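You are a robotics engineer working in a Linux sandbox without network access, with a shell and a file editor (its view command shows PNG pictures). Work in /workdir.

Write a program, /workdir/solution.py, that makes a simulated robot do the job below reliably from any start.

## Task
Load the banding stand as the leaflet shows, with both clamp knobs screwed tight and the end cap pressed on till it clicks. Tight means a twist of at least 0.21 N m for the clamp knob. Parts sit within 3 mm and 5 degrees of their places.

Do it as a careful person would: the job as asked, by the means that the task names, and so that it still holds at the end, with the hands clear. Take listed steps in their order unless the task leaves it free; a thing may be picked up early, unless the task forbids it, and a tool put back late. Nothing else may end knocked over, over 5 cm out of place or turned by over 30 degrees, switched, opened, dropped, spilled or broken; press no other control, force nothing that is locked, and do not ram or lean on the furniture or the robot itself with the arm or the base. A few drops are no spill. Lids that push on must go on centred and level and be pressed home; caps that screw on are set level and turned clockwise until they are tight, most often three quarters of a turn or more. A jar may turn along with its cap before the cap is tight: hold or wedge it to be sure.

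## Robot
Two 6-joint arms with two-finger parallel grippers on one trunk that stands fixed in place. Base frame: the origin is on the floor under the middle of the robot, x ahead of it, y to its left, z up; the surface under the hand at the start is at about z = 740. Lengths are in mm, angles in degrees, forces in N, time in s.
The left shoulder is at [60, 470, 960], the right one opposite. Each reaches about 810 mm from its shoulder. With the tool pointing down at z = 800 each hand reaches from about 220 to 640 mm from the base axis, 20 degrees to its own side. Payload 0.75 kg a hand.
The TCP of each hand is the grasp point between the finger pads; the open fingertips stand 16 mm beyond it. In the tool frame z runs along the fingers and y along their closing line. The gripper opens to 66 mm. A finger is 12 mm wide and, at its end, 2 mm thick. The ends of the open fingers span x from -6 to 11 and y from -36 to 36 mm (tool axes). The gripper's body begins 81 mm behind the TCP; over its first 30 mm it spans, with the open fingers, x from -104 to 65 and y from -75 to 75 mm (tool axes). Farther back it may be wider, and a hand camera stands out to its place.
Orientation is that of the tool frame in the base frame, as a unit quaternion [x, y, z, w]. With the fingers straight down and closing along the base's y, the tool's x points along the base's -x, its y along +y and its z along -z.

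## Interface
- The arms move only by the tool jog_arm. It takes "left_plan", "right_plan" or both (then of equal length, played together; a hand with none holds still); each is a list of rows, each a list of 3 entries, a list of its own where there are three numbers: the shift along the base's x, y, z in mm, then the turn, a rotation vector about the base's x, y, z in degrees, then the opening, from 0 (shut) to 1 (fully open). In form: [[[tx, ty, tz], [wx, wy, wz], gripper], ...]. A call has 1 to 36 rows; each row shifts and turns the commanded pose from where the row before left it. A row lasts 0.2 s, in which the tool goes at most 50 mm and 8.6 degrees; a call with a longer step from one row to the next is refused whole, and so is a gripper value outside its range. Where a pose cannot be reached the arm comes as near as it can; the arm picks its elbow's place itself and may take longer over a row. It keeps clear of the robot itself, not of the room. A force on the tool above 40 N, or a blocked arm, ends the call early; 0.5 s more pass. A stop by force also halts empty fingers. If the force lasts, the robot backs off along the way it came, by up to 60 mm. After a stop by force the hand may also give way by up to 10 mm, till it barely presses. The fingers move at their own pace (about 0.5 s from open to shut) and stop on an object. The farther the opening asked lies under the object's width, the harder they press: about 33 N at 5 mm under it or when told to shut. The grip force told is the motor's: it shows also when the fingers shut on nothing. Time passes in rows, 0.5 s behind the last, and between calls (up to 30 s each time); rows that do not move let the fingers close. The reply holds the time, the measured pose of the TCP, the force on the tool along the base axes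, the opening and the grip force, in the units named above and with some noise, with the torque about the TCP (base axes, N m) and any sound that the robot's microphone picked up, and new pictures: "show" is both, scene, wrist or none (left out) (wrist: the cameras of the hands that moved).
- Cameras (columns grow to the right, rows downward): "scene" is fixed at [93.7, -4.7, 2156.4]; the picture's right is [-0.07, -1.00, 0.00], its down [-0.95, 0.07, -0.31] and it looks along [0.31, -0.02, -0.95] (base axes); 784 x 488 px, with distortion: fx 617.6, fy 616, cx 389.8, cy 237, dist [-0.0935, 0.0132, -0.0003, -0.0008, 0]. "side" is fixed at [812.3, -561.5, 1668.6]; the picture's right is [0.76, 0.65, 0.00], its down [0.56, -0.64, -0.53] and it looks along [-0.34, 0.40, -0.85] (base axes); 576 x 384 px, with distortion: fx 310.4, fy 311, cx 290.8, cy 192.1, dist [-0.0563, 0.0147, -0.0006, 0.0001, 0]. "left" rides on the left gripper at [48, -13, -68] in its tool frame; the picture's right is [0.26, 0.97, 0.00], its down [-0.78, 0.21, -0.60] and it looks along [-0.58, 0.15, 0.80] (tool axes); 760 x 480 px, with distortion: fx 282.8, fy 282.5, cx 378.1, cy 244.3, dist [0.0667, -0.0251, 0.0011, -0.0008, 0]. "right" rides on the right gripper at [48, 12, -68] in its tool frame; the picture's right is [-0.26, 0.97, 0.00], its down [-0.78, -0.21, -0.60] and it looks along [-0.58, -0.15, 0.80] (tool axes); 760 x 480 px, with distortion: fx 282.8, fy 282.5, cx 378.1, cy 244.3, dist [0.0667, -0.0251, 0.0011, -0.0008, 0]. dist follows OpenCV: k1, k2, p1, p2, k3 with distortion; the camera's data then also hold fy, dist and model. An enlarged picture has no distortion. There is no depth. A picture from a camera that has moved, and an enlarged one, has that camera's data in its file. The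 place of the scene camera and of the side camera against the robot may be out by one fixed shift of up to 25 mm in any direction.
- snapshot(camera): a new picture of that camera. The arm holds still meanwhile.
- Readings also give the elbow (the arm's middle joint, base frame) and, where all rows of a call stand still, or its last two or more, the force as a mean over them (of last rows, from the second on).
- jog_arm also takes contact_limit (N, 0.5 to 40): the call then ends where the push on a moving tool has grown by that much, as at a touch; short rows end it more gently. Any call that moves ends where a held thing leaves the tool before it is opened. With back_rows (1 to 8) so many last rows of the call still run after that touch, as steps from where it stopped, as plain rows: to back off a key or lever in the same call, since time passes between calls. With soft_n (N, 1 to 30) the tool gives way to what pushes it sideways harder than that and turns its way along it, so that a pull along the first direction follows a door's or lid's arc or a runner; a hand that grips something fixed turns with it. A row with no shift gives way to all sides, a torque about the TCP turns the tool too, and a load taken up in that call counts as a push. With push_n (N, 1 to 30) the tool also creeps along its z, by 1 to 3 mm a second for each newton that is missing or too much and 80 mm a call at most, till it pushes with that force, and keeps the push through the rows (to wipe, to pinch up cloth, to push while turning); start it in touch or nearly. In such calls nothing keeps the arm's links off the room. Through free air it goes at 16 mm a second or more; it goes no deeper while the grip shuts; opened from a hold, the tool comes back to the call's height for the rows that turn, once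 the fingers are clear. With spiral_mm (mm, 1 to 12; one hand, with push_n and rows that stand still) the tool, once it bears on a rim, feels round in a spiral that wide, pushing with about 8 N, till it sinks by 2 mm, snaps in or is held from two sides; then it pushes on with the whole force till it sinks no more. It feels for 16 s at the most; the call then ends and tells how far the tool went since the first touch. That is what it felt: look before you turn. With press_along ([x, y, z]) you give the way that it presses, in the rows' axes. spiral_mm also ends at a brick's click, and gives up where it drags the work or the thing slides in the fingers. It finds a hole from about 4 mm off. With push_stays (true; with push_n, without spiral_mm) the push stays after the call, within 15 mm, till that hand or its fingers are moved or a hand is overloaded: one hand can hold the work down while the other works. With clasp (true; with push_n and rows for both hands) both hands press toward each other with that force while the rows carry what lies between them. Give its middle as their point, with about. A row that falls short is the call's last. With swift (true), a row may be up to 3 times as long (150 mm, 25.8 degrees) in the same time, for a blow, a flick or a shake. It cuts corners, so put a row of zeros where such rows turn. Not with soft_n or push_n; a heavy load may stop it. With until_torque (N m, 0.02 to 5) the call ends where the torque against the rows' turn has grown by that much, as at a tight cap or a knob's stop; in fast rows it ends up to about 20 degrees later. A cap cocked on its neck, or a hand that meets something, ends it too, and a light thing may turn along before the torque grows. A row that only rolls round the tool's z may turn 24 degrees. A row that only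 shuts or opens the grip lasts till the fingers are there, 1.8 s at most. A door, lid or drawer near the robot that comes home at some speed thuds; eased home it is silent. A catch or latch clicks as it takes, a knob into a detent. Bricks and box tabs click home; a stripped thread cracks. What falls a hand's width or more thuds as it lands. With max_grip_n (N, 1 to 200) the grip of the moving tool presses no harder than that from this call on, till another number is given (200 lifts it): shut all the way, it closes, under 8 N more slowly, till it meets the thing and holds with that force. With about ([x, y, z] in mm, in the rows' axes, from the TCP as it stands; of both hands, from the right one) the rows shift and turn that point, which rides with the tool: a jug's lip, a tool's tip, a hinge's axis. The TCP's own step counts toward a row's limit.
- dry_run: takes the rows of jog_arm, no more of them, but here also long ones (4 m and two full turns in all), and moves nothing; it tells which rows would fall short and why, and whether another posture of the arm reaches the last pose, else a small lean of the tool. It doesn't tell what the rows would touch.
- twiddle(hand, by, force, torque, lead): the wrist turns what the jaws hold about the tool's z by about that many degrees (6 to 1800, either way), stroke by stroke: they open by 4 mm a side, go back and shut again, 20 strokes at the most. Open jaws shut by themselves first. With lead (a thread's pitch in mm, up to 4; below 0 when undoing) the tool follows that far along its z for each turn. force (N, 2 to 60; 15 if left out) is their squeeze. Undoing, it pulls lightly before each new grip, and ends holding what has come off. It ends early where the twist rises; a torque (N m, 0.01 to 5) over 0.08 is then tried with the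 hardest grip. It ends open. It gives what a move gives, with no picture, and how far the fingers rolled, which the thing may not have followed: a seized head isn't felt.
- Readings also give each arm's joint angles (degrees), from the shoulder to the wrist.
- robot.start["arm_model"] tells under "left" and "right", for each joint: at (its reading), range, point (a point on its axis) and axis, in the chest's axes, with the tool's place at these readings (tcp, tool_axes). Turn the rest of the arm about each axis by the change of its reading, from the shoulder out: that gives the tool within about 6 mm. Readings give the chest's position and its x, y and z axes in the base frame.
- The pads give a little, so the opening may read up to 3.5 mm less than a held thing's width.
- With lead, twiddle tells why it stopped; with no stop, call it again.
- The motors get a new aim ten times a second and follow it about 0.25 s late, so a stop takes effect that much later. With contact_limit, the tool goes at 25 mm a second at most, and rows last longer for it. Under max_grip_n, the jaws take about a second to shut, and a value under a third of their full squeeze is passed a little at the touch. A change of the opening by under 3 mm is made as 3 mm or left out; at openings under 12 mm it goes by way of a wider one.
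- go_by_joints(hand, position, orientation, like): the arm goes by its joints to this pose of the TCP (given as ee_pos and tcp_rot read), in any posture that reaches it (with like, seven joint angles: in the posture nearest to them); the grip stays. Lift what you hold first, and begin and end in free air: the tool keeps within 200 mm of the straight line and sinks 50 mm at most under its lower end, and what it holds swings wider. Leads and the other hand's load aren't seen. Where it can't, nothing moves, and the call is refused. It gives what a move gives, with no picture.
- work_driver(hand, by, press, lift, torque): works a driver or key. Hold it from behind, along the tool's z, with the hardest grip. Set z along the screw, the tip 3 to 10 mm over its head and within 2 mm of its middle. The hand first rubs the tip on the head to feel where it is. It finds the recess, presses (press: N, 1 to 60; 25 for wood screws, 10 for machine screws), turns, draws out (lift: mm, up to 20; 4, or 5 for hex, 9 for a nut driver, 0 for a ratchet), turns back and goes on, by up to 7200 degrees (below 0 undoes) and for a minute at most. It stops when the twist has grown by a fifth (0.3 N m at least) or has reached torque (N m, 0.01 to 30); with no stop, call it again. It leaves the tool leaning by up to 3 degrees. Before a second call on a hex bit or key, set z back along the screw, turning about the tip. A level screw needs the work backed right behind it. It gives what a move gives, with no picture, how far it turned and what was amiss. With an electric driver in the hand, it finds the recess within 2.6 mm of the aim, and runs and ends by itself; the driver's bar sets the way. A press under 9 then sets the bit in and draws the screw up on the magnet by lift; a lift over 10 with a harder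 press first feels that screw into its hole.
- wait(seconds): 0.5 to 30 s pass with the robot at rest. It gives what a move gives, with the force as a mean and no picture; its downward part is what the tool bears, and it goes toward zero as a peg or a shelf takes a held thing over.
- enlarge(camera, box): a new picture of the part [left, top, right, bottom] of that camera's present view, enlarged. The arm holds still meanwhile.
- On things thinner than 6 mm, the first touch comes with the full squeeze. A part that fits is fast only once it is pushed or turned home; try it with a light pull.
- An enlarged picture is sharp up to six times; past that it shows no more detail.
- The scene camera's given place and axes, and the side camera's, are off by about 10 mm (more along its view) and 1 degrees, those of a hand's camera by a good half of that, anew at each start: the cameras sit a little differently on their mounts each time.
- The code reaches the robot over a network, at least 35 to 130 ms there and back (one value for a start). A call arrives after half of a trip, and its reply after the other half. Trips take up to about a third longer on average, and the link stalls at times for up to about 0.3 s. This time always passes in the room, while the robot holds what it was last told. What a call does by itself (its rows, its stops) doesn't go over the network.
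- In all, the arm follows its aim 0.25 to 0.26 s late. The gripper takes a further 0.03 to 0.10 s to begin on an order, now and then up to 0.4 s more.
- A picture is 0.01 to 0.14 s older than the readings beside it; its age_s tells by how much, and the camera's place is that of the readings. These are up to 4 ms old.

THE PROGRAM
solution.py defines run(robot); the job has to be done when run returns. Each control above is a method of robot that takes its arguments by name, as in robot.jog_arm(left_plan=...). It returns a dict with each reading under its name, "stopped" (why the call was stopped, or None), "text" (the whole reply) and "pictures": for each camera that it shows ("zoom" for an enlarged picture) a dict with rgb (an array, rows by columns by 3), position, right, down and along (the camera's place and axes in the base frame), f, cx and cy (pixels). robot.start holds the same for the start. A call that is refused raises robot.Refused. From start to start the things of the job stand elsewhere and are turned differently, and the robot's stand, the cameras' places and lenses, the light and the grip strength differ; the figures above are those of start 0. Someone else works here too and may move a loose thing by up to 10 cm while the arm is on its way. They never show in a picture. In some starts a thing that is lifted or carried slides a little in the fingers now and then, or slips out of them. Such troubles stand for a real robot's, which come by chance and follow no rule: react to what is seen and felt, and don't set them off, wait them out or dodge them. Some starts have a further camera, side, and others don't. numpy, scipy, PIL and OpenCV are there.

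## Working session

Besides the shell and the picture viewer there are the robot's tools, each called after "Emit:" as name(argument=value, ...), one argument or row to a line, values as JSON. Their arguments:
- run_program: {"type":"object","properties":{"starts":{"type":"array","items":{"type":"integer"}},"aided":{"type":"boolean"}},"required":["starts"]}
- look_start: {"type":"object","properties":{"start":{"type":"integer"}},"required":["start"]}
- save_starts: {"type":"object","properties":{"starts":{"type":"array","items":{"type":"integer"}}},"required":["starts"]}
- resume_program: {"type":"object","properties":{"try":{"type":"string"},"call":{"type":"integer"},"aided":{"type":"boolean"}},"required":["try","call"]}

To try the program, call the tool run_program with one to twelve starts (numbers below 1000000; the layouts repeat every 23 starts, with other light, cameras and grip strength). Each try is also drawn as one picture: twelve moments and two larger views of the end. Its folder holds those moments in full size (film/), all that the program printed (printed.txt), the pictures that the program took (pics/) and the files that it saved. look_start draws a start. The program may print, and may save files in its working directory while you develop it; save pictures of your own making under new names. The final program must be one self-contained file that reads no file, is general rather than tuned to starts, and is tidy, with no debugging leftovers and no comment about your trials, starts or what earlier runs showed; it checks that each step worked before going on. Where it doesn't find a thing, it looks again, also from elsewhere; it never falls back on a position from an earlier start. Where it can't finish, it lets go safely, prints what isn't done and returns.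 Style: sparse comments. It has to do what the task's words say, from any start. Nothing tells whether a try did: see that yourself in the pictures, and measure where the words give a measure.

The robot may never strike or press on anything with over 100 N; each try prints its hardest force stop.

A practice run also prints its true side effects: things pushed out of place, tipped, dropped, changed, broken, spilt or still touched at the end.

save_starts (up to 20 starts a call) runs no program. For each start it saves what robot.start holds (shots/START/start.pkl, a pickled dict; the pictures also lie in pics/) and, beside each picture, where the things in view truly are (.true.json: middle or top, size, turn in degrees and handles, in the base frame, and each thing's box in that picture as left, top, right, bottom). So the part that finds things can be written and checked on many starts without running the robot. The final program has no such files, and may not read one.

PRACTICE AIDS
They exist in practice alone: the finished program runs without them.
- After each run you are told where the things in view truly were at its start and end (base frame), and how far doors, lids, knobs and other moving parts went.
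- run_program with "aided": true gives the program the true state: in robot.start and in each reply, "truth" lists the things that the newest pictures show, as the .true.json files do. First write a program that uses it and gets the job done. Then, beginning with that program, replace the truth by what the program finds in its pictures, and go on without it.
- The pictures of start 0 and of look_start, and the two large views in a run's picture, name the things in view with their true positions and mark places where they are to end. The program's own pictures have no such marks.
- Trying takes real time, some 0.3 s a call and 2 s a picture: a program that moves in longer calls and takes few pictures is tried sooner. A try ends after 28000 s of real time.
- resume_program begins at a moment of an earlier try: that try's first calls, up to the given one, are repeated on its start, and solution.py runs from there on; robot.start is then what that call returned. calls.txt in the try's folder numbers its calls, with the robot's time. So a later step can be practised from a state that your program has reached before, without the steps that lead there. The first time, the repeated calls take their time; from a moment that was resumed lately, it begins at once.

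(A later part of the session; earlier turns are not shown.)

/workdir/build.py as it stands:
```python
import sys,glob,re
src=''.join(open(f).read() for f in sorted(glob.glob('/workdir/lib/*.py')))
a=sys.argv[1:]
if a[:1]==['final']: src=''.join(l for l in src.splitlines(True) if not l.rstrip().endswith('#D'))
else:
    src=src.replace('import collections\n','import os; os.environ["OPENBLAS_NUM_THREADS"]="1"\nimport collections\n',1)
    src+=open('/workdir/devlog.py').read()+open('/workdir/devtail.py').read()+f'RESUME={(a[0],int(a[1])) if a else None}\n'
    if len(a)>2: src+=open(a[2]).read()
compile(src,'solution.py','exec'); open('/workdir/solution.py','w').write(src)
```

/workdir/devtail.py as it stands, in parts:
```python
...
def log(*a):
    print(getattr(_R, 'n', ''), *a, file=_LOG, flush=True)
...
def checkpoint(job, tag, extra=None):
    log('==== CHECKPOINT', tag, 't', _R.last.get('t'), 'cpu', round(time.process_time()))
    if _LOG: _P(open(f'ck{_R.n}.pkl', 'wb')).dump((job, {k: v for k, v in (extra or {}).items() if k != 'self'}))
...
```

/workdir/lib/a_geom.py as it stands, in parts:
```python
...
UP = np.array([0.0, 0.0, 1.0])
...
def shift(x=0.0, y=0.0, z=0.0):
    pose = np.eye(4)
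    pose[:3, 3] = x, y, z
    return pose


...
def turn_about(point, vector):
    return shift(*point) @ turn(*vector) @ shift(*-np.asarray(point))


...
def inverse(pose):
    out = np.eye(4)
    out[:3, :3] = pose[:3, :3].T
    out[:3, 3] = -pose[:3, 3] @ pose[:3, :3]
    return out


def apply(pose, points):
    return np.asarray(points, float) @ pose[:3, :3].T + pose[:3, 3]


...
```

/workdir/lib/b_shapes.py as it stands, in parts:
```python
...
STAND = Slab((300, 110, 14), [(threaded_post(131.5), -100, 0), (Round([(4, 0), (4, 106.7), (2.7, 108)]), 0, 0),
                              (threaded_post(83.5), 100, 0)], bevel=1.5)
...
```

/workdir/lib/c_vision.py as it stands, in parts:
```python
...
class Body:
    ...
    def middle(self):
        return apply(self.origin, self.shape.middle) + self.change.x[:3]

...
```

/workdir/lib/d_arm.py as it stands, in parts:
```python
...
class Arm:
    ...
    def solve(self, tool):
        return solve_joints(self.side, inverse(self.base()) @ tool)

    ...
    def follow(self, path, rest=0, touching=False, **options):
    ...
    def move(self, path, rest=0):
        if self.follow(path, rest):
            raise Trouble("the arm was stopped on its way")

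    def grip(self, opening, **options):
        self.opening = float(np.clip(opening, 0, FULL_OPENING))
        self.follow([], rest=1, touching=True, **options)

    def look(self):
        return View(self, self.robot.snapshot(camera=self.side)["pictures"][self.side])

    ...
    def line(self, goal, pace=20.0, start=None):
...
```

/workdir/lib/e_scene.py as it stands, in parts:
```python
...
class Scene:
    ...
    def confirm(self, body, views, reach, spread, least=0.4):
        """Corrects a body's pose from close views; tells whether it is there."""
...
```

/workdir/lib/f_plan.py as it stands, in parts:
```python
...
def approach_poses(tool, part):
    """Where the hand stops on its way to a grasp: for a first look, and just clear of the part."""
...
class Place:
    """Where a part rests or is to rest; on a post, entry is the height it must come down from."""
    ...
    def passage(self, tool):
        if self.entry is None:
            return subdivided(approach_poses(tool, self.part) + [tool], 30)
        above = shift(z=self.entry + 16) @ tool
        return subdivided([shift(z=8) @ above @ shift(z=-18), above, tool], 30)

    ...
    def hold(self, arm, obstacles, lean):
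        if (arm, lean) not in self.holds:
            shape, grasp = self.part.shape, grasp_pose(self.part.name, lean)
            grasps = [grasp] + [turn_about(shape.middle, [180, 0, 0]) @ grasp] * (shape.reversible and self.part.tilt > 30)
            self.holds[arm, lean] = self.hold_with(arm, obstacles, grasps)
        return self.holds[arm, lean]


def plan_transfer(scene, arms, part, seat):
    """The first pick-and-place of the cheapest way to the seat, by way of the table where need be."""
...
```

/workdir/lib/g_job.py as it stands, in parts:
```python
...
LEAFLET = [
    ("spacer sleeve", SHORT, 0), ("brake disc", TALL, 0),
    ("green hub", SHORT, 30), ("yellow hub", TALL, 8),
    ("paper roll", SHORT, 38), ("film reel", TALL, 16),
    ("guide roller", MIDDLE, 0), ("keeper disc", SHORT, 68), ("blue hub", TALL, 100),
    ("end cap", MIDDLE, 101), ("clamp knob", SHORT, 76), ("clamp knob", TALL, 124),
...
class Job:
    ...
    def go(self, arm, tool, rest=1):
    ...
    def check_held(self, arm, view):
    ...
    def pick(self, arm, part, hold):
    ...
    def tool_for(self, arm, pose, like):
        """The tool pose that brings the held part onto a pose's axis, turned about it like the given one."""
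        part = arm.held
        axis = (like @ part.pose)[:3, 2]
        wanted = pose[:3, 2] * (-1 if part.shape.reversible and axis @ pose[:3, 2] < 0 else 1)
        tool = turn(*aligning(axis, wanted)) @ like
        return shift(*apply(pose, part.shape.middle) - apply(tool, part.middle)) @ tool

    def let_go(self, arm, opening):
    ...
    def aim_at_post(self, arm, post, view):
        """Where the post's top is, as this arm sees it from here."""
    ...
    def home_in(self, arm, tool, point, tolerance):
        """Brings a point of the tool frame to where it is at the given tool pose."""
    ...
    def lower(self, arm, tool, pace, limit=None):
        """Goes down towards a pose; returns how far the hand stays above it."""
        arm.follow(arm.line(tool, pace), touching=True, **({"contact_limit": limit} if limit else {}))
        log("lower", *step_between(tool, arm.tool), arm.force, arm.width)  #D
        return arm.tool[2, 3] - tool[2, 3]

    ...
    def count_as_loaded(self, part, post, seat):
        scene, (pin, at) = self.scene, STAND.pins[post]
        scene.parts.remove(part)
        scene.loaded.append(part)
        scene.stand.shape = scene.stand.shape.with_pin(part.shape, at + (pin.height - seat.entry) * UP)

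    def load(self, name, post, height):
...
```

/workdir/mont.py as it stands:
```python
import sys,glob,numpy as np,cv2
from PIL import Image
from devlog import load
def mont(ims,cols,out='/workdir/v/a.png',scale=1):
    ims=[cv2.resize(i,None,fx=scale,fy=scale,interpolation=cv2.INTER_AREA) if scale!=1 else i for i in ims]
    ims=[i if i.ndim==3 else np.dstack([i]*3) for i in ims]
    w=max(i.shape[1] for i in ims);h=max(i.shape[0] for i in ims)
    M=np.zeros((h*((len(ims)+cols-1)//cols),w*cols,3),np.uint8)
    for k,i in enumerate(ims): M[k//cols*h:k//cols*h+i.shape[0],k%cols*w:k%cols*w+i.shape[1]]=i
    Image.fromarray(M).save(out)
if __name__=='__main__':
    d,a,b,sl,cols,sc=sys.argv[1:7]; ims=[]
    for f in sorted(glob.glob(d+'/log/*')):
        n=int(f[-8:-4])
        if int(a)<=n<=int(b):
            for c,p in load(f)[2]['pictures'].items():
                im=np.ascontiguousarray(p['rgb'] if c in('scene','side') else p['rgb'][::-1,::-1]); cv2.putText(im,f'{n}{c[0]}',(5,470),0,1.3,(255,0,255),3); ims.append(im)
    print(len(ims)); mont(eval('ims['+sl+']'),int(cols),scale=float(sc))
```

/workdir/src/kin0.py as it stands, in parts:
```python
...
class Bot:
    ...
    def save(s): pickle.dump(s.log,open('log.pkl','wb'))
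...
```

```bash
cd /workdir; cat runs/013*/out.txt | tail -n +14
```

```text
71 home [-0.4  0.5  0.5]
72 lower [-0.3 -0.5 -0.3] [-0.1 -0.3 -0. ] [1.1 0.1 1.6] 19.5
72 ==== CHECKPOINT on spacer sleeve t 133.5 cpu 18
73 lower [-1.1 -0.5  1.3] [-0.1 -0.1 -0.1] [ 0.1 -0.8  2.2] 19.5
76 confirm spacer sleeve 0.75 [-0.  -0.2  0.5] [-0.1  0.3 -0. ]
76 seated [-1.1 -0.8  1.3] 0.24627262686210621
76 ==== CHECKPOINT brake disc t None cpu 18
76 plan brake disc left 5.2 direct tilt 0 (1.9, 43, [-53, 62, 54, 46, 73, -111]) (1.3, 43, [-50, 61, 55, 33, 26, -46])
79 confirm brake disc 0.95 [0.4 1.3 0.2] [-0.  0.  0.]
81 confirm brake disc 0.94 [-0.5  0.   0.5] [-0.  0.  0.]
82 pick err [ 0.7 -4.3  3.5] [-2.2  3.3  2.8]
83 pick err [-1.2  0.7 -0.1] [-4.6  3.9  2.2]
84 width 41.6 44
86 confirm brake disc 0.92 [-0.6  0.2 -0.6] [-0.3  0.3  0.2]
88 confirm brake disc 0.94 [-0.1 -0.   0.4] [ 0.1  0.1 -0.1]
88 confirm  0.46 [-0.2  0.6  0.4] [-0.   0.  -0.5]
89 tip [0.2 0.1 0.1] 0.68
90 home [1.1 0.7 5. ]
91 home [-1.  -0.7 -0.7]
92 lower [-0.2  0.3  1. ] [-0.1 -0.1 -0.1] [-0.1 -0.7  0.4] 41.6
92 ==== CHECKPOINT on brake disc t 169.2 cpu 19
93 lower [-0.4 -0.1  1.1] [ 0.6 -0.  -0. ] [-7.3  7.2  3.5] 41.6
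96 confirm brake disc 0.96 [-0.4 -0.5 -0.2] [-0.5  0.1  0. ]
96 seated [-0.9 -0.3  0.4] 0.12259344964650935
96 ==== CHECKPOINT green hub t None cpu 19
96 plan green hub left 4.6 [326.   4. 756.] tilt 12 (0.5, 9, [-17, 36, 93, 8, 44, -84]) (0.0, 18, [-60, 41, 88, 1, 33, -1])
98 confirm green hub 0.86 [-0.2  0.7  0.3] [-0.1  0.   0. ]
100 confirm green hub 0.89 [-0.4  0.1  0.6] [ 0.1 -0.1  0.1]
101 pick err [ 1.  -1.7  3.3] [-1.2 -0.1  0.9]
102 pick err [-1.7  0.6 -1.5] [ 0.6 -0.4  1. ]
103 pick err [ 0.6  1.9 -0.1] [1.2 0.3 1. ]
104 width 35.5 36.6
106 confirm green hub 0.85 [-3.7  0.1  0.4] [-0.  -0.9  0. ]
108 confirm green hub 0.82 [-0.1  0.   0. ] [ 0.  -0.2 -0. ]
110 put [1.3 1.4 1.5] [ 0.2 -0.2  0.3] [-2.3  4.2  7.2]
112 plan green hub right 2.1 direct tilt 0 (0.0, 18, [61, 42, 85, 0, 35, 1]) (0.1, 18, [27, 33, 92, 2, 37, -5])
115 confirm green hub 0.87 [-0.7  0.2  0.4] [-0. -0.  0.]
117 confirm green hub 0.84 [-0.3 -0.1  0.3] [-0.  0. -0.]
118 pick err [-0.8 -1.5 -0.5] [0.1 0.6 1.7]
119 width 35.5 36.6
121 confirm green hub 0.82 [-0.2 -0.   0.1] [-0.  -0.1 -0. ]
123 confirm green hub 0.88 [0. 0. 0.] [-0.1  0.1  0. ]
123 confirm  0.64 [-0.3 -1.3  0.1] [ 0.  -0.   0.3]
124 tip [0. 0. 0.] 0.0
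125 home [0.9 3.3 1.9]
126 home [ 0.8 -0.2  1.3]
127 lower [ 0.1  0.1 -0.2] [0.  0.  0.2] [0.  0.4 0.7] 35.5
127 ==== CHECKPOINT on green hub t 236.2 cpu 22
128 lower [ 0.5 -0.   0.8] [ 0.1 -0.1  0.4] [-0.9 -0.8  3.5] 35.3
131 confirm green hub 0.84 [0.3 0.3 0.2] [-0.1  0.1 -0. ]
131 seated [0.8 0.3 0.6] 0.023984982591885667
131 ==== CHECKPOINT yellow hub t None cpu 22
131 plan yellow hub right 5.1 direct tilt 0 (1.6, 31, [4, 30, 115, -40, 51, 133]) (1.6, 31, [46, 54, 60, -21, 39, 40])
133 confirm yellow hub 0.91 [-0.9 -0.2  0.4] [-0. -0.  0.]
135 confirm yellow hub 0.91 [-0.2  0.1 -0.1] [ 0. -0.  0.]
136 pick err [0.2 0.9 0.9] [-1.2 -0.1  2.1]
137 width 35.3 36.6
139 confirm yellow hub 0.89 [-0.1  0.1 -0.3] [-0.3  0.3  0.2]
141 confirm yellow hub 0.92 [ 0.1  0.  -0. ] [-0.1  0.2  0. ]
141 confirm  0.62 [-0.2  0.4  0.3] [-0.  -0.  -0.2]
142 tip [0.5 0.2 0.2] 0.76
143 home [ 2.  -4.3 -1.5]
144 home [-0.1 -0.5 -1.2]
145 lower [-0.   0.9  3.1] [ 0.3  0.  -0. ] [0.9 0.1 1.6] 35.3
148 confirm yellow hub 0.89 [-0. -0.  0.] [ 0. -0. -0.]
148 confirm  0.63 [-0.2 -0.1  0.2] [ 0.   0.  -0.2]
149 tip [0.2 0.1 0.1] 0.79
150 home [0.9 1.1 9. ]
151 home [-0.5  1.4 -1.8]
152 home [-0.5 -0.6 -2.3]
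153 lower [0.7 0.2 2.4] [ 0.1 -0.1 -0.1] [0.4 0.8 1.4] 35.3
153 ==== CHECKPOINT on yellow hub t 275.4 cpu 23
154 STOP stopped in row 6 (right hand): the force on the tool changed by as much as was asked; the commanded pose now lies on the row's lin
154 lower [ 0.6  0.8 97.8] [ 0.4 -0.7  0.2] [ 1.4  1.6 -2.7] 34.6
155 STOP stopped in row 4 (right hand): the force on the tool changed by as much as was asked; the commanded pose now lies on the row's lin
155 lower [ 0.2  0.7 98.4] [ 0.1 -0.4 -0.8] [ 0.2 -1.1 -2.6] 34.6
156 lower [0.5 0.4 7.7] [-0.2  0.2  0.1] [ 0.3 -1.   3.1] 34.6
157 lower [0.6 0.3 8.1] [-0.1  0.2  0.1] [-0.2  1.2  1.9] 34.6
160 confirm yellow hub 0.83 [-1.7 -1.  -2.3] [ 0.1 -0.1  0. ]
160 seated [-1.2 -0.7  0.8] 0.11395575995859408
160 ==== CHECKPOINT paper roll t None cpu 23
160 plan paper roll right 2.8 direct tilt 0 (0.2, 18, [-7, 37, 96, -1, 29, 4]) (0.6, 18, [27, 33, 92, 2, 37, -5])
162 confirm paper roll 0.83 [-0.2 -0.6  0.1] [-0. -0. -0.]
164 confirm paper roll 0.77 [0.  0.3 0.6] [0.  0.1 0. ]
165 pick err [-0.5 -0.5  0.5] [1.7 0.1 1.5]
166 width 54.8 56
168 confirm paper roll 0.71 [ 0.8 -0.  -0.5] [ 0.1  0.9 -0. ]
170 confirm paper roll 0.68 [0.1 0.  0. ] [ 0.1  0.1 -0. ]
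170 confirm  0.61 [ 0.3 -0.7 -0.1] [-0.  -0.   0.1]
171 tip [0. 0. 0.] 0.0
172 home [ 2.8 -0.9  1.7]
173 home [-1.1  0.1 -0.4]
174 lower [0.  0.2 0.4] [-0.1 -0.1  0.3] [1.  0.2 1.7] 54.8
174 ==== CHECKPOINT on paper roll t 309.7 cpu 25
175 lower [0.7 0.9 0.2] [ 0.  -0.   0.5] [-1.1  0.3  3.1] 54.8
178 confirm paper roll 0.9 [ 1.   0.3 -0.4] [-0.1  0.1  0. ]
178 seated [ 1.8  1.3 -0.6] 0.09323172153322391
178 ==== CHECKPOINT film reel t None cpu 25
178 plan film reel left 4.3 direct tilt 12 (0.5, 31, [-19, 47, 66, 27, 44, -56]) (1.7, 43, [-46, 51, 57, -6, 28, 9])
181 confirm film reel 0.89 [-1.8 -0.7  0.1] [-0.7  1.1  0. ]
183 confirm film reel 0.77 [0.3 0.7 0.4] [ 0.2 -0.3 -0. ]
184 pick err [ 0.8  1.1 -0.2] [ 1.8 -0.1  2.2]
185 width 54.4 56
187 confirm film reel 0.74 [-0.6 -0.3  0.4] [ 0.1 -0.8 -0.1]
189 confirm film reel 0.69 [-0.1 -0.   0.1] [-0.  -0.1  0. ]
189 confirm  0.62 [ 0.9  2.6 -0.2] [0.  0.  0.1]
190 tip [0. 0. 0.] 0.0
191 home [ 1.7  1.5 -8.2]
192 home [1.2 0.9 0.2]
193 home [-0.7  0.  -0.4]
194 lower [0.4 0.7 1.1] [-0.  -0.   0.4] [ 7.1 -6.5 -1. ] 54.4
194 ==== CHECKPOINT on film reel t 343.5 cpu 26
195 lower [-0.1 -0.3  8. ] [-0.5 -0.4  0.2] [ 1.1 -0.2 -0.1] 54.4
196 lower [-0.2  0.1  7.6] [-0.4 -0.5  0. ] [-4.1  4.1 -0.7] 54.2
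197 lower [-0.2  0.3  7.9] [-0.1 -0.2 -0. ] [-3.9  4.1  0.2] 54.2
198 lower [0.3 0.  8.3] [-0.2 -0.3  0. ] [-3.1  1.8 -0.7] 54.2
201 confirm film reel 0.68 [-2.4  2.6 -2.9] [1.3 1.1 0. ]
201 seated [-1.6  2.3  0.5] 1.3881910319119373
201 ==== CHECKPOINT guide roller t None cpu 26
201 plan guide roller left 4.4 [326.   4. 790.] tilt 0 (0.2, 25, [-35, 52, 53, 3, 50, -7]) (0.1, 25, [-60, 31, 94, 1, 30, -1])
203 confirm guide roller 0.92 [ 0.2 -0.   0. ] [-0.  0. -0.]
205 confirm guide roller 0.96 [0.  0.3 0.3] [ 0.   0.1 -0. ]
206 pick err [-0.8 -0.3  0.1] [ 1.1 -0.4  1.7]
207 width 19.5 22
209 confirm guide roller 0.96 [-0.3 -0.  -0.2] [-0.1  0.2  0. ]
211 confirm guide roller 0.96 [-0.2 -0.  -0.1] [-0.  -0.3  0. ]
213 put [ 1.1 -0.   1.8] [-0.1 -0.   0.4] [-2.2  4.4  4.4]
215 plan guide roller right 2.1 direct tilt 0 (0.0, 18, [61, 35, 84, 0, 42, 1]) (0.1, 18, [35, 41, 71, 2, 50, -6])
218 confirm guide roller 0.93 [0.2 0.  0.2] [-0.2 -0.1  0. ]
220 confirm guide roller 0.93 [-0.2 -0.1  0.4] [-0.  0. -0.]
221 pick err [1.  1.6 4.1] [0.1 0.  2. ]
222 pick err [ 0.9 -1.6 -1.4] [-0.5 -0.4  1. ]
223 pick err [0.2 1.3 2.4] [0.4 0.2 0.8]
225 width 21.0 22
227 confirm guide roller 0.95 [ 0.7 -0.2 -0.6] [ 0.1 -0.1 -0. ]
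229 confirm guide roller 0.96 [ 0.2 -0.1 -0.1] [ 0.   0.1 -0. ]
229 confirm  0.73 [-0.3 -1.7 -0.1] [-0.   0.  -0.3]
230 tip [-0.1  0.1  0. ] 0.79
231 home [-0.6  2.4  3.7]
232 home [-1.4  1.2  0.4]
233 home [-0.2  0.9 -0.9]
234 home [ 0.6 -1.  -0.2]
235 home [-0.1 -0.1 -1.7]
236 lower [0.1 0.  2.9] [ 0.1 -0.1  0.3] [0.  1.3 0.9] 20.8
239 confirm guide roller 0.96 [ 0.3  0.1 -0.1] [-0.1  0.2  0. ]
239 confirm  0.74 [-0.1  0.2 -0.1] [-0.   0.  -0.1]
240 tip [0.1 0.1 0. ] 0.82
241 home [2.6 0.7 4.3]
242 home [ 0.1  0.2 -0.5]
243 lower [1.9 1.4 6.1] [ 0.3 -0.6  0.2] [2.5 1.  9.2] 20.8
246 confirm guide roller 0.94 [ 2.2  0.3 -0.8] [-0.2  1.8  0.1]
246 confirm  0.72 [ 0.1 -0.3 -0. ] [-0. -0. -0.]
247 tip [0.  0.3 0. ] 0.82
248 home [0.8 0.3 1.6]
249 home [1.9 0.3 0.3]
250 home [ 0.5  1.5 -0.1]
251 home [ 0.  -0.4 -1. ]
252 lower [-1.3 -0.5 -0.2] [-0.   0.   0.2] [0.9 0.5 0.8] 20.8
252 ==== CHECKPOINT on guide roller t 432.0 cpu 29
253 lower [-1.5 -0.8  2.2] [-0.2 -0.3  0.3] [0.7 0.8 0.5] 20.8
256 confirm guide roller 0.97 [ 0.9  0.6 -0.3] [0.3 0.1 0. ]
256 seated [-0.1 -0.6  1.3] 0.22386076805234773
256 ==== CHECKPOINT keeper disc t None cpu 29
256 plan keeper disc right 3.3 direct tilt 0 (0.2, 10, [5, 24, 121, 18, 32, -80]) (1.1, 10, [27, 34, 83, 1, 53, -4])
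258 confirm keeper disc 0.93 [-0.   0.4  0.7] [ 0. -0.  0.]
260 confirm keeper disc 0.98 [-0.5  0.1  0.1] [-0.  0. -0.]
261 pick err [ 1.5 -0.3  0.6] [-2.1 -0.5  1. ]
262 width 56.9 58
264 confirm keeper disc 0.97 [ 0.4  0.  -0. ] [-0.1  0.1  0. ]
266 confirm keeper disc 0.9 [ 0.1 -0.  -0. ] [ 0.1  0.2 -0. ]
266 confirm  0.7 [1.  0.6 0. ] [-0.  -0.   0.4]
267 tip [0. 0. 0.] 0.0
268 home [0.4 0.3 0.8]
269 lower [1.  0.3 4.3] [ 0.  -0.2  0.3] [-2.7 -1.8  7.5] 56.9
272 confirm keeper disc 0.94 [ 0.9  0.  -0.4] [-0.3  7.6  0.1]
272 confirm  0.73 [-0.2  0.   0. ] [ 0. -0. -0.]
273 tip [0. 0. 0.] 0.0
274 home [1.3 0.3 2.9]
275 home [-1.2  0.2 -0.6]
276 lower [ 0.5  0.2 -1.2] [0.1 0.1 0.2] [0.5 0.  1.5] 56.9
276 ==== CHECKPOINT on keeper disc t 465.9 cpu 31
277 lower [-0.3  0.6  5.1] [ 0.  -0.   0.2] [-7.9 -4.1 14.7] 56.9
278 lower [-0.2  0.6  4.9] [ 0.1 -0.1  0.2] [-6.7 -3.6 14.4] 56.9
279 lower [0.3 0.1 5.6] [ 0.2 -0.3  0.1] [-5.5 -3.6 11.3] 56.7
280 lower [0.5 0.1 7.2] [ 0.1 -0.3  0.2] [-8.7 -4.1 13.7] 56.7
283 confirm keeper disc 0.94 [-1.5 -0.9 -2. ] [-0.1  0.4  0. ]
283 seated [-0.8 -0.8  0.2] 0.13145259602912304
283 ==== CHECKPOINT blue hub t None cpu 31
283 plan blue hub left 5.8 direct tilt 0 (1.9, 43, [-16, 56, 65, -43, 76, 121]) (2.0, 43, [-45, 49, 57, -6, 31, 9])
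286 confirm blue hub 0.9 [-0.9 -0.2  0.3] [-0.  0.  0.]
288 confirm blue hub 0.93 [-0.   0.1  0.6] [ 0.1 -0.  -0. ]
289 pick err [ 0.8 -0.2  1.2] [-5.   1.4  1. ]
290 width 56.7 58
292 confirm blue hub 0.86 [ 0.1  0.1 -0.6] [-0.2  0.3  0.2]
294 confirm blue hub 0.84 [ 0. -0.  0.] [ 0.   0.1 -0. ]
294 confirm  0.57 [-0.9 -0.1  0.1] [-0. -0. -0.]
295 tip [0.1 0.  0.1] 0.74
296 home [2.3 1.6 0.4]
297 home [-0.3  0.1  0.3]
298 lower [ 0.   0.4 -0.1] [-0.  -0.1 -0. ] [ 0.5 -1.2  0.4] 56.7
298 ==== CHECKPOINT on blue hub t 499.6 cpu 32
299 lower [0.1 0.5 0.7] [-0.1 -0.1 -0. ] [-3.6  2.6  5.6] 56.7
302 confirm blue hub 0.88 [-0.5 -0.5 -0.3] [-0.1  0.6 -0. ]
302 seated [-0.4 -0.1 -0. ] 0.5450891762696313
302 ==== CHECKPOINT end cap t None cpu 32
302 plan end cap right 2.9 direct tilt 0 (0.2, 10, [8, 42, 86, -2, 43, 9]) (0.7, 10, [35, 44, 57, 1, 68, -5])
305 confirm end cap 0.75 [ 0.1 -0.2 -0.1] [-0. -0. -0.]
307 confirm end cap 0.77 [-0.  -0.3  0. ] [ 0. -0.  0.]
308 pick err [0.7 0.  0.1] [ 1.6 -0.1  1.9]
309 width 17.0 18
311 confirm end cap 0.63 [ 0.4 -0.1 -0.3] [ 0.2  0.5 -0. ]
313 confirm end cap 0.64 [ 0.   0.  -0.2] [ 0.2 -0.4 -0. ]
313 confirm  0.77 [ 0.1 -0.7 -0. ] [ 0. -0. -0.]
314 tip [-0.2  0.4  0.1] 0.87
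315 home [ 3.4 -2.3  1.2]
316 home [ 0.3 -1.3 -0.6]
317 home [-0.3  1.6 -0.9]
318 home [-0.   1.2  1.8]
319 home [ 0.8 -1.9 -0.3]
320 home [-0.6 -0.2 -1.6]
321 lower [-0.5 -0.5 -0. ] [-0.  -0.2  0.1] [1.  1.4 1.4] 17.0
321 ==== CHECKPOINT on end cap t 535.4 cpu 33
322 lower [-0.5 -0.4  1.1] [0.1 0.2 0.2] [-5.5 -4.2  0.3] 17.0
325 confirm end cap 0.76 [ 0.7  0.3 -0.6] [-0.  -0.3 -0. ]
325 seated [ 0.2 -0.1  0. ] 0.07541566340032539
325 ==== CHECKPOINT clamp knob t None cpu 33
325 plan clamp knob right 3.8 direct tilt 0 (0.2, 10, [18, 26, 118, 14, 30, -53]) (1.6, 10, [26, 34, 81, 5, 56, -27])
327 confirm clamp knob 0.87 [ 0.3  0.4 -0.1] [-0. -0.  0.]
329 confirm clamp knob 0.81 [-0.1  0.4  0. ] [ 0. -0.  0.]
330 pick err [-0.9  0.1  0.2] [0.3 0.1 2. ]
331 width 30.7 31.4
333 confirm clamp knob 0.76 [ 0.7 -0.3 -0.1] [ 0.2 -0.4 -0. ]
335 confirm clamp knob 0.81 [ 0.1 -0.  -0. ] [ 0.   0.3 -0. ]
335 confirm  0.78 [-0.   0.5  0.1] [-0.   0.   0.2]
336 tip [-0.3 -0.  -0. ] 0.67
337 home [1.8 0.5 0.8]
338 home [-0.4 -0.3 -0.7]
339 lower [0.6 0.  3.4] [-0.1 -0.   0. ] [-3.4 -2.5  7.6] 30.7
342 confirm clamp knob 0.79 [-0.2 -0.1  0.6] [ 0.6 -1.3 -0.1]
342 confirm  0.69 [-3.1 -0.8 -0. ] [-0.  -0.  -0.8]
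343 tip [-0.3 -0.1 -0. ] 0.73
344 home [0.6 2.4 2.9]
345 home [ 0.7  0.3 -0.6]
346 home [ 0.4 -0.7  0.5]
347 home [-0.4  0.1 -0.2]
348 lower [ 0.5 -0.1  3.5] [ 0.1 -0.1  0.2] [-0.3 -0.5  8.3] 30.7
351 confirm clamp knob 0.81 [-0.3 -0.1  0.7] [ 0.5 -1.4 -0.1]
351 confirm  0.55 [-4.5 -0.1  0. ] [-0.  0. -0.]
352 tip [-0.2 -0.   0. ] 0.76
353 home [1.3 0.2 2.5]
354 home [-0.5 -0.3 -1.3]
355 home [-0.1  0.3  1.3]
356 lower [ 0.4 -0.9  3. ] [ 0.2 -0.   0.2] [-1.  -1.2 12.4] 30.7
359 confirm clamp knob 0.81 [-0.4 -0.1  0.4] [ 0.8 -1.4 -0.1]
359 confirm  0.49 [-4.6 -0.4 -0. ] [-0.   0.   0.1]
360 tip [-0.3 -0.  -0. ] 0.78
361 home [2.  0.2 2.9]
362 home [-1.2  0.5 -0.5]
363 home [ 0.2  0.3 -1.7]
364 lower [ 0.1 -0.2  3.4] [-0.1 -0.2  0.3] [-2.6 -1.2 10.8] 30.9
367 confirm clamp knob 0.8 [-0.1 -0.1  0.3] [ 0.6 -1.2 -0.1]
367 confirm  0.48 [-2.5 -0.  -0. ] [-0.  0. -0.]
368 tip [-0.3  0.  -0. ] 0.76
369 home [ 0.2  1.  -0.6]
370 home [ 0.1  0.1 -0.9]
371 lower [-0.  -0.3  3.2] [-0.1  0.2  0. ] [-3.  -1.4  8.6] 31.1
371 Traceback (most recent call last):
  File "solution.py", line 1611, in run
    else: job.work()
          ~~~~~~~~^^
  File "solution.py", line 1548, in work
    self.load(*step)
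    ~~~~~~~~~^^^^^^^
  File "solution.py", line 1536, in load
    return self.mount(step.arm, post, seat, step.target)
           ~~~~~~~~~~^^^^^^^^^^^^^^^^^^^^^^^^^^^^^^^^^^^
  File "solution.py", line 1504, in mount
    top = self.thread_on(arm, post, seat, hold)
  File "solution.py", line 1500, in thread_on
    raise Trouble(f"the {part.name} does not go onto its post")
<run_path>.Trouble: the clamp knob does not go onto its post
```

```bash
cd /workdir && cat > snd.py <<'E'
import sys,glob,pickle
known=('t:','left_','right_','chest','left joints','right joints')
for d in sys.argv[1:]:
  for f in sorted(glob.glob(f'/workdir/runs/{d}*/log/*.pkl'))[1:]:
    nm,k,r=pickle.load(open(f,'rb'))
    if nm in('snapshot','enlarge'): continue
    ex=[l[:200] for l in r['text'].splitlines() if not l.startswith(known)]
    if ex: print(f.split('/')[3],f[-8:-4],nm,ex,[(k,v) for k,v in r.items() if not k.startswith(known) and k not in('t','text','pictures','truth','stopped')])
E
python snd.py 013; du -sh runs/013*; ls runs/013*; python mont.py runs/013_start4 313 343 '[0:2]+ims[2:3]+ims[5:6]+ims[6:8' 2 0.8 2>/dev/null || python mont.py runs/013_start4 313 343 '0:3]+ims[5:8' 2 0.8
```

```text
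013_start4 0154 jog_arm ["stopped in row 6 (right hand): the force on the tool changed by as much as was asked; the commanded pose now lies on the row's line, as far along as the tool got"] [('stopped in row 6 (right hand)', "the force on the tool changed by as much as was asked; the commanded pose now lies on the row's line, as far along as the tool got")]
013_start4 0155 jog_arm ["stopped in row 4 (right hand): the force on the tool changed by as much as was asked; the commanded pose now lies on the row's line, as far along as the tool got"] [('stopped in row 4 (right hand)', "the force on the tool changed by as much as was asked; the commanded pose now lies on the row's line, as far along as the tool got")]
127M	runs/013_start4
calls.txt
ck127.pkl
ck131.pkl
ck153.pkl
ck160.pkl
ck174.pkl
ck178.pkl
ck194.pkl
ck201.pkl
ck252.pkl
ck256.pkl
ck276.pkl
ck283.pkl
ck298.pkl
ck302.pkl
ck321.pkl
ck325.pkl
ck57.pkl
ck72.pkl
ck76.pkl
ck92.pkl
ck96.pkl
film
film.png
log
out.txt
pics
printed.txt
solution.py
10
10
```

View /workdir/v/a.png

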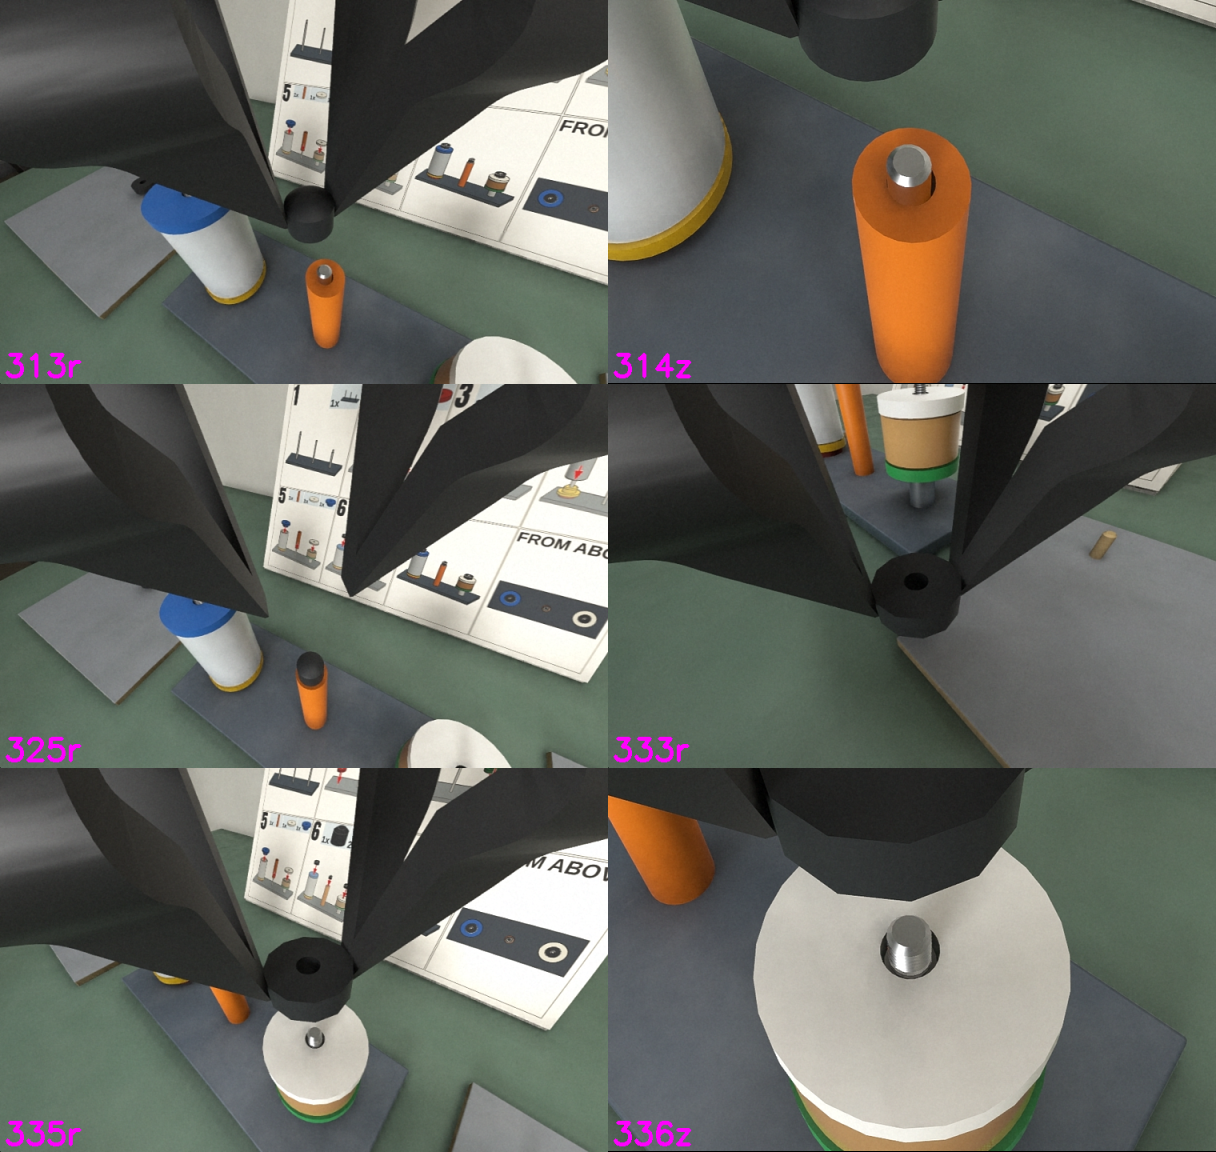

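```bash
cd /workdir && cat > rd.py <<'E'
import sys,glob,pickle,numpy as np
d=glob.glob(f'/workdir/runs/{sys.argv[1]}*')[0]
for n in range(int(sys.argv[2]),int(sys.argv[3])+1):
    nm,k,r=pickle.load(open(f'{d}/log/{n:04d}.pkl','rb'))
    if nm=='jog_arm':
        h='left' if 'left_plan' in k else 'right'
        print(n,r['t'],h[0],len(k[h+'_plan']),r[h+'_ee_pos'],r[h+'_contact_force'],r[h+'_wrist_torque'],r[h+'_width'])
    else: print(n,nm,[(t['name'],t['centre'],t['yaw'],t['tilt']) for t in r.get('truth',[]) if any(w in t['name'] for w in sys.argv[4:])])
E
python rd.py 013 337 352 stand knob; df -h /workdir | tail -1
```

```text
337 556.5 r 6 [522.7, -232.0, 863.8] [0.2, 0.0, 2.0] [-0.06, 0.07, 0.0] 30.7
338 558.1 r 5 [520.6, -232.9, 862.4] [0.2, 0.0, 1.8] [-0.06, 0.11, -0.01] 30.7
339 559.3 r 3 [521.2, -232.9, 858.4] [-3.4, -2.5, 7.6] [-0.14, 0.17, 0.0] 30.7
340 560.6 r 2 [520.4, -230.9, 870.7] [0.0, 0.0, -2.6] [0.04, -0.1, -0.03] 30.7
341 561.8 r 3 [519.0, -237.9, 901.2] [0.2, -0.1, -2.9] [0.05, -0.05, -0.05] 30.7
342 snapshot [('stand base', [524.0, -134.0, 813.0], -96.0, 0), ('clamp knob', [596.0, 191.0, 755.0], 86.0, 0), ('clamp knob', [516.0, -238.0, 886.0], -78.0, 1)]
343 enlarge [('stand base', [524.0, -134.0, 813.0], -96.0, 0), ('clamp knob', [596.0, 191.0, 755.0], 86.0, 0), ('clamp knob', [516.0, -238.0, 886.0], -78.0, 1)]
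344 564.0 r 6 [517.0, -230.6, 866.4] [0.8, 0.1, 1.1] [-0.07, 0.09, 0.03] 30.7
345 565.6 r 5 [517.3, -232.6, 862.9] [1.4, 0.5, 1.4] [-0.03, 0.05, 0.0] 30.7
346 567.3 r 5 [517.0, -233.6, 864.1] [-0.5, -0.6, 0.4] [-0.04, -0.08, -0.01] 30.7
347 568.9 r 5 [516.0, -232.8, 863.3] [0.7, 0.7, 0.9] [-0.06, 0.07, 0.02] 30.7
348 570.1 r 3 [516.5, -233.0, 859.0] [-0.3, -0.5, 8.3] [-0.13, 0.16, 0.03] 30.7
349 571.1 r 2 [515.3, -231.4, 870.7] [-0.5, 0.3, -1.9] [0.07, -0.06, -0.06] 30.7
350 572.3 r 3 [519.7, -235.3, 901.6] [-0.3, 1.0, -1.7] [-0.01, -0.14, -0.02] 30.7
351 snapshot [('stand base', [521.0, -134.0, 813.0], -97.0, 0), ('clamp knob', [596.0, 191.0, 755.0], 86.0, 0), ('clamp knob', [516.0, -236.0, 886.0], -78.0, 1)]
352 enlarge [('stand base', [521.0, -134.0, 813.0], -97.0, 0), ('clamp knob', [596.0, 191.0, 755.0], 86.0, 0), ('clamp knob', [516.0, -236.0, 886.0], -78.0, 1)]
/dev/vda        252G  2.0G   80G   3% /
```

```bash
cd /workdir && cat >> devtail.py <<'E'
def tr(robot, *names, cam='right'):
    r = robot.snapshot(camera=cam)
    return [(t['name'][:7], t['centre'], t.get('tilt'), t.get('yaw')) for t in r.get('truth', []) if any(n in t['name'] for n in names)]
def said(r): return [l[:200] for l in r['text'].splitlines() if not l.startswith(('t:','left_','right_','chest','left joints','right joints'))]
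E
cat > x/e2.py <<'E'
def experiment(job, robot, arm, post, seat, hold, top, **k):
    tool = job.tool_for(arm, shift(*top), hold.tool)
    for dz in (4,6,8,10,12,14,16,18,20,23):
        job.lower(arm, shift(z=-dz) @ tool, 10); s = said(robot.last)
        log(dz, round(tool[2,3]-arm.tool[2,3],1), s, tr(robot, 'cap', 'stand'))
        if s: break
    job.lower(arm, shift(z=-dz-3) @ tool, 10); log(said(robot.last), tr(robot, 'cap', 'stand'))
    arm.move(arm.line(arm.tool))
    part = job.let_go(arm, hold.opening)
    far, near = approach_poses(arm.tool, part)
    arm.move(arm.line(near, 10) + arm.line(far, 20, near), rest=1)
    job.scene.confirm(part, [arm.look()], 3, (1, 1, 2, 1, 1, 1), 0.25); log(part.pose[:3,3]-top, tr(robot, 'cap', 'stand'))
    job.count_as_loaded(part, post, seat)
    scene = job.scene; name, post, height = LEAFLET[10]
    pin, at = STAND.pins[post]
    seat = Place(name, shift(*apply(scene.stand.pose, at + height * UP)), pin.height - height)
    part = min((part for part in scene.parts if part.name == name), key=lambda part: part.middle[1])
    step = plan_transfer(scene, job.arms, part, seat); arm = step.arm; hold = step.target
    job.pick(arm, part, step.source)
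    job.go(arm, seat.passage(job.tool_for(arm, seat.part.pose, hold.tool))[0])
    view = arm.look(); job.check_held(arm, view); top = job.aim_at_post(arm, post, view)
    tool = job.tool_for(arm, shift(*top + 3 * UP), hold.tool)
    job.home_in(arm, tool, apply(inverse(tool), top + 3 * UP), .45)
    checkpoint(job, 'knob', dict(arm=arm, post=post, seat=seat, hold=hold, top=top))
    tool = shift(z=-6.5) @ tool
    job.lower(arm, tool, 3); log(said(robot.last), tr(robot, 'knob', 'stand'))
    for i in range(6):
        path = [arm.solve(turn_about(top, [0, 0, -20 * i - a]) @ tool) for a in (5, 10, 15, 20)]
        arm.follow(path, touching=True)
        log(i, arm.q, apply(arm.tool, part.pose[:3,3]) - top, arm.force, arm.torque * 100, said(robot.last), tr(robot, 'knob', 'stand'))
    arm.grip(42); log(tr(robot, 'knob', 'stand'))
E
python build.py 013_start4 321 x/e2.py
```

```text
(no output)
```

Emit:
resume_program(
  try="013_start4",
  call=321,
  aided=true,
)

```text
start 4: the program ran to its end; ended at 564 s after 34 calls; force stops 0; side effects: band nut1 is still touched; picture: runs/014_start4/film.png
truly, at the start (base frame, mm): stand base middle [526.0, -133.0, 813.0], turned -95.0 degrees; brake disc middle [500.0, 107.0, 752.0], turned -94.0 degrees; yellow hub middle [411.0, -545.0, 760.0], turned -18.0 degrees; bundling film reel middle [659.0, 316.0, 795.0], turned 11.0 degrees; blue hub middle [506.0, 197.0, 760.0], turned -94.0 degrees; guide roller middle [590.0, 101.0, 798.0], turned -94.0 degrees; spacer sleeve middle [487.0, -573.0, 763.0], turned 10.0 degrees; green hub middle [520.0, 339.0, 762.0], turned -32.0 degrees; paper band roll middle [558.0, -533.0, 763.0], turned -162.0 degrees; keeper disc middle [414.0, -408.0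, 752.0], turned 98.0 degrees; clamp knob middle [596.0, 191.0, 755.0], turned 86.0 degrees; clamp knob middle [416.0, -326.0, 755.0], turned -69.0 degrees; end cap middle [565.0, -403.0, 755.0], turned 87.0 degrees; hub board middle [489.0, -451.0, 753.0], turned -95.0 degrees; hub board middle [551.0, 194.0, 753.0], turned -94.0 degrees
truly, at the end (base frame, mm): stand base middle [526.0, -133.0, 813.0], turned -95.0 degrees; brake disc middle [535.0, -34.0, 758.0], turned -166.0 degrees; yellow hub middle [536.0, -33.0, 774.0], turned 95.0 degrees; bundling film reel middle [536.0, -33.0, 820.0], turned -59.0 degrees; blue hub middle [536.0, -34.0, 866.0], turned -24.0 degrees; guide roller middle [527.0, -133.0, 804.0], turned -145.0 degrees; spacer sleeve middle [517.0, -233.0, 769.0], turned 62.0 degrees; green hub middle [518.0, -233.0, 800.0], turned 173.0 degrees; paper band roll middle [518.0, -232.0, 807.0], turned -122.0 degrees; keeper disc middle [518.0, -233.0, 826.0], turned 57.0 degrees; clamp knob middle [596.0, 191.0, 755.0], turned 86.0 degrees; clamp knob middle [412.0, -332.0, 755.0], turned -120.0 degrees; end cap middle [526.0, -133.0, 862.0], turned 123.0 degrees; hub board middle [496.0, -457.0, 753.0], turned -97.0 degrees; leaflet middle [784.0, -173.0, 873.0], turned -94.0 degrees
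~~~~~~~~^^^^^^^^^^^^^^^^^^
  File "solution.py", line 1638, in experiment
    job.pick(arm, part, step.source)
    ~~~~~~~~^^^^^^^^^^^^^^^^^^^^^^^^
  File "solution.py", line 1413, in pick
    raise Trouble(f"the fingers missed the {part.name}")
<run_path>.Trouble: the fingers missed the clamp knob
```

```bash
cd /workdir; cat runs/014*/out.txt
```

```text
322 lower [-0.7 -0.2  1.4] [0.1 0.1 0.1] [-5.3 -3.3  0.6] 17.0
323 4 2.6 [] [('stand b', [526.0, -133.0, 813.0], 0, -95.0), ('end cap', [526.0, -133.0, 867.0], 0, 127.0)]
324 lower [ 0.  -0.1  1.6] [0.1 0.2 0.1] [-8.6 -6.1  1.1] 17.0
325 6 4.4 [] [('stand b', [526.0, -133.0, 813.0], 0, -95.0), ('end cap', [527.0, -133.0, 865.0], 0, 127.0)]
326 lower [-0.1 -0.2  1.3] [0.1 0.1 0.1] [ 1.5 -0.4  8.2] 17.0
327 8 6.7 [] [('stand b', [526.0, -133.0, 813.0], 0, -95.0), ('end cap', [527.0, -133.0, 863.0], 0, 127.0)]
328 lower [ 0.  -0.2  3.3] [ 0.1 -0.2  0.1] [-1.2 -2.3 11.1] 17.0
329 10 6.7 [] [('stand b', [526.0, -133.0, 813.0], 0, -95.0), ('end cap', [527.0, -133.0, 863.0], 0, 127.0)]
330 lower [-0.  -0.1  5.2] [ 0.3 -0.3  0.1] [-1.3 -2.3 13.4] 17.0
331 12 6.8 [] [('stand b', [526.0, -133.0, 813.0], 0, -95.0), ('end cap', [527.0, -133.0, 863.0], 0, 127.0)]
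332 lower [-0.  -0.1  7.2] [ 0.3 -0.3  0.1] [-5.3 -3.6 12.3] 17.0
333 14 6.8 [] [('stand b', [526.0, -133.0, 813.0], 0, -95.0), ('end cap', [527.0, -133.0, 863.0], 0, 127.0)]
334 lower [-0.  -0.1  9.2] [ 0.3 -0.3  0.1] [-6.6 -4.  12.3] 17.0
335 16 6.8 [] [('stand b', [526.0, -133.0, 813.0], 0, -95.0), ('end cap', [527.0, -133.0, 863.0], 0, 127.0)]
336 lower [ 0.3  0.  10.7] [ 0.5 -0.6  0. ] [-6.1 -4.  15.9] 17.0
337 18 7.3 [] [('stand b', [526.0, -133.0, 813.0], 0, -95.0), ('end cap', [527.0, -133.0, 863.0], 1, 126.0)]
338 lower [ 0.7  0.3 12.2] [ 0.6 -0.8  0. ] [-7.2 -5.7 15.3] 17.0
339 20 7.8 [] [('stand b', [526.0, -133.0, 813.0], 0, -95.0), ('end cap', [527.0, -133.0, 863.0], 1, 125.0)]
340 lower [ 0.7  0.3 15.2] [ 0.5 -1.   0. ] [-10.2  -7.5  15.3] 17.0
341 23 7.8 [] [('stand b', [526.0, -133.0, 813.0], 0, -95.0), ('end cap', [527.0, -133.0, 863.0], 1, 125.0)]
342 lower [ 1.   1.  16.2] [ 0.4 -1.1  0. ] [-9.7 -6.1 16.3] 17.0
343 ['heard: snap'] [('stand b', [526.0, -133.0, 813.0], 0, -95.0), ('end cap', [527.0, -133.0, 862.0], 2, 123.0)]
347 confirm end cap 0.68 [-0.2 -0.6  0.5] [ 0.1 -0.1  0. ]
348 [ 1.1  0.5 -9.4] [('stand b', [526.0, -133.0, 813.0], 0, -95.0), ('end cap', [526.0, -133.0, 862.0], 0, 123.0)]
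348 plan clamp knob right 3.8 direct tilt 0 (0.2, 10, [18, 26, 118, 14, 30, -53]) (1.6, 10, [26, 34, 81, 5, 56, -27])
350 confirm clamp knob 0.86 [ 0.4  0.6 -0.1] [ 0. -0.  0.]
352 confirm clamp knob 0.79 [-0.1  0.2  0.2] [ 0. -0.  0.]
353 pick err [0.6 0.3 1.4] [0.5 0.2 1.1]
354 pick err [-0.6  0.1  0. ] [0.8 1.1 1.4]
355 width 14.5 31.4
355 Traceback (most recent call last):
  File "solution.py", line 1610, in run
    if 'experiment' in globals(): experiment(job, _R, **extra)
                                  ~~~~~~~~~~^^^^^^^^^^^^^^^^^^
  File "solution.py", line 1638, in experiment
    job.pick(arm, part, step.source)
    ~~~~~~~~^^^^^^^^^^^^^^^^^^^^^^^^
  File "solution.py", line 1413, in pick
    raise Trouble(f"the fingers missed the {part.name}")
<run_path>.Trouble: the fingers missed the clamp knob
```

```bash
cd /workdir && python rd.py 014 349 355 knob board; cat > fin.py <<'E'
import sys,glob
from PIL import Image
Image.open(glob.glob(f'/workdir/runs/{sys.argv[1]}*/film.png')[0]).crop((0,600,1280,1000)).save('/workdir/v/a.png')
E
python fin.py 014
```

```text
349 556.0 r 14 [412.8, -335.1, 858.0] [3.3, 0.5, -1.2] [0.0, 0.11, 0.04] 65.9
350 snapshot [('clamp knob', [596.0, 191.0, 755.0], 86.0, 0), ('clamp knob', [416.0, -326.0, 755.0], -69.0, 0), ('hub board', [489.0, -451.0, 753.0], -95.0, 0)]
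351 558.0 r 6 [417.9, -327.1, 789.9] [-1.7, -1.0, 1.8] [0.03, 0.15, 0.01] 44.9
352 snapshot [('clamp knob', [596.0, 191.0, 755.0], 86.0, 0), ('clamp knob', [416.0, -326.0, 755.0], -69.0, 0), ('hub board', [489.0, -451.0, 753.0], -95.0, 0)]
353 559.7 r 3 [420.7, -326.6, 771.7] [0.5, 0.2, 1.1] [0.0, 0.05, 0.01] 44.9
354 563.4 r 6 [419.6, -326.8, 770.4] [0.8, 1.1, 1.4] [-0.03, 0.11, 0.03] 44.9
355 564.4 r 1 [418.9, -326.1, 769.8] [1.3, 0.9, 4.3] [0.0, -0.05, 0.02] 14.5
```

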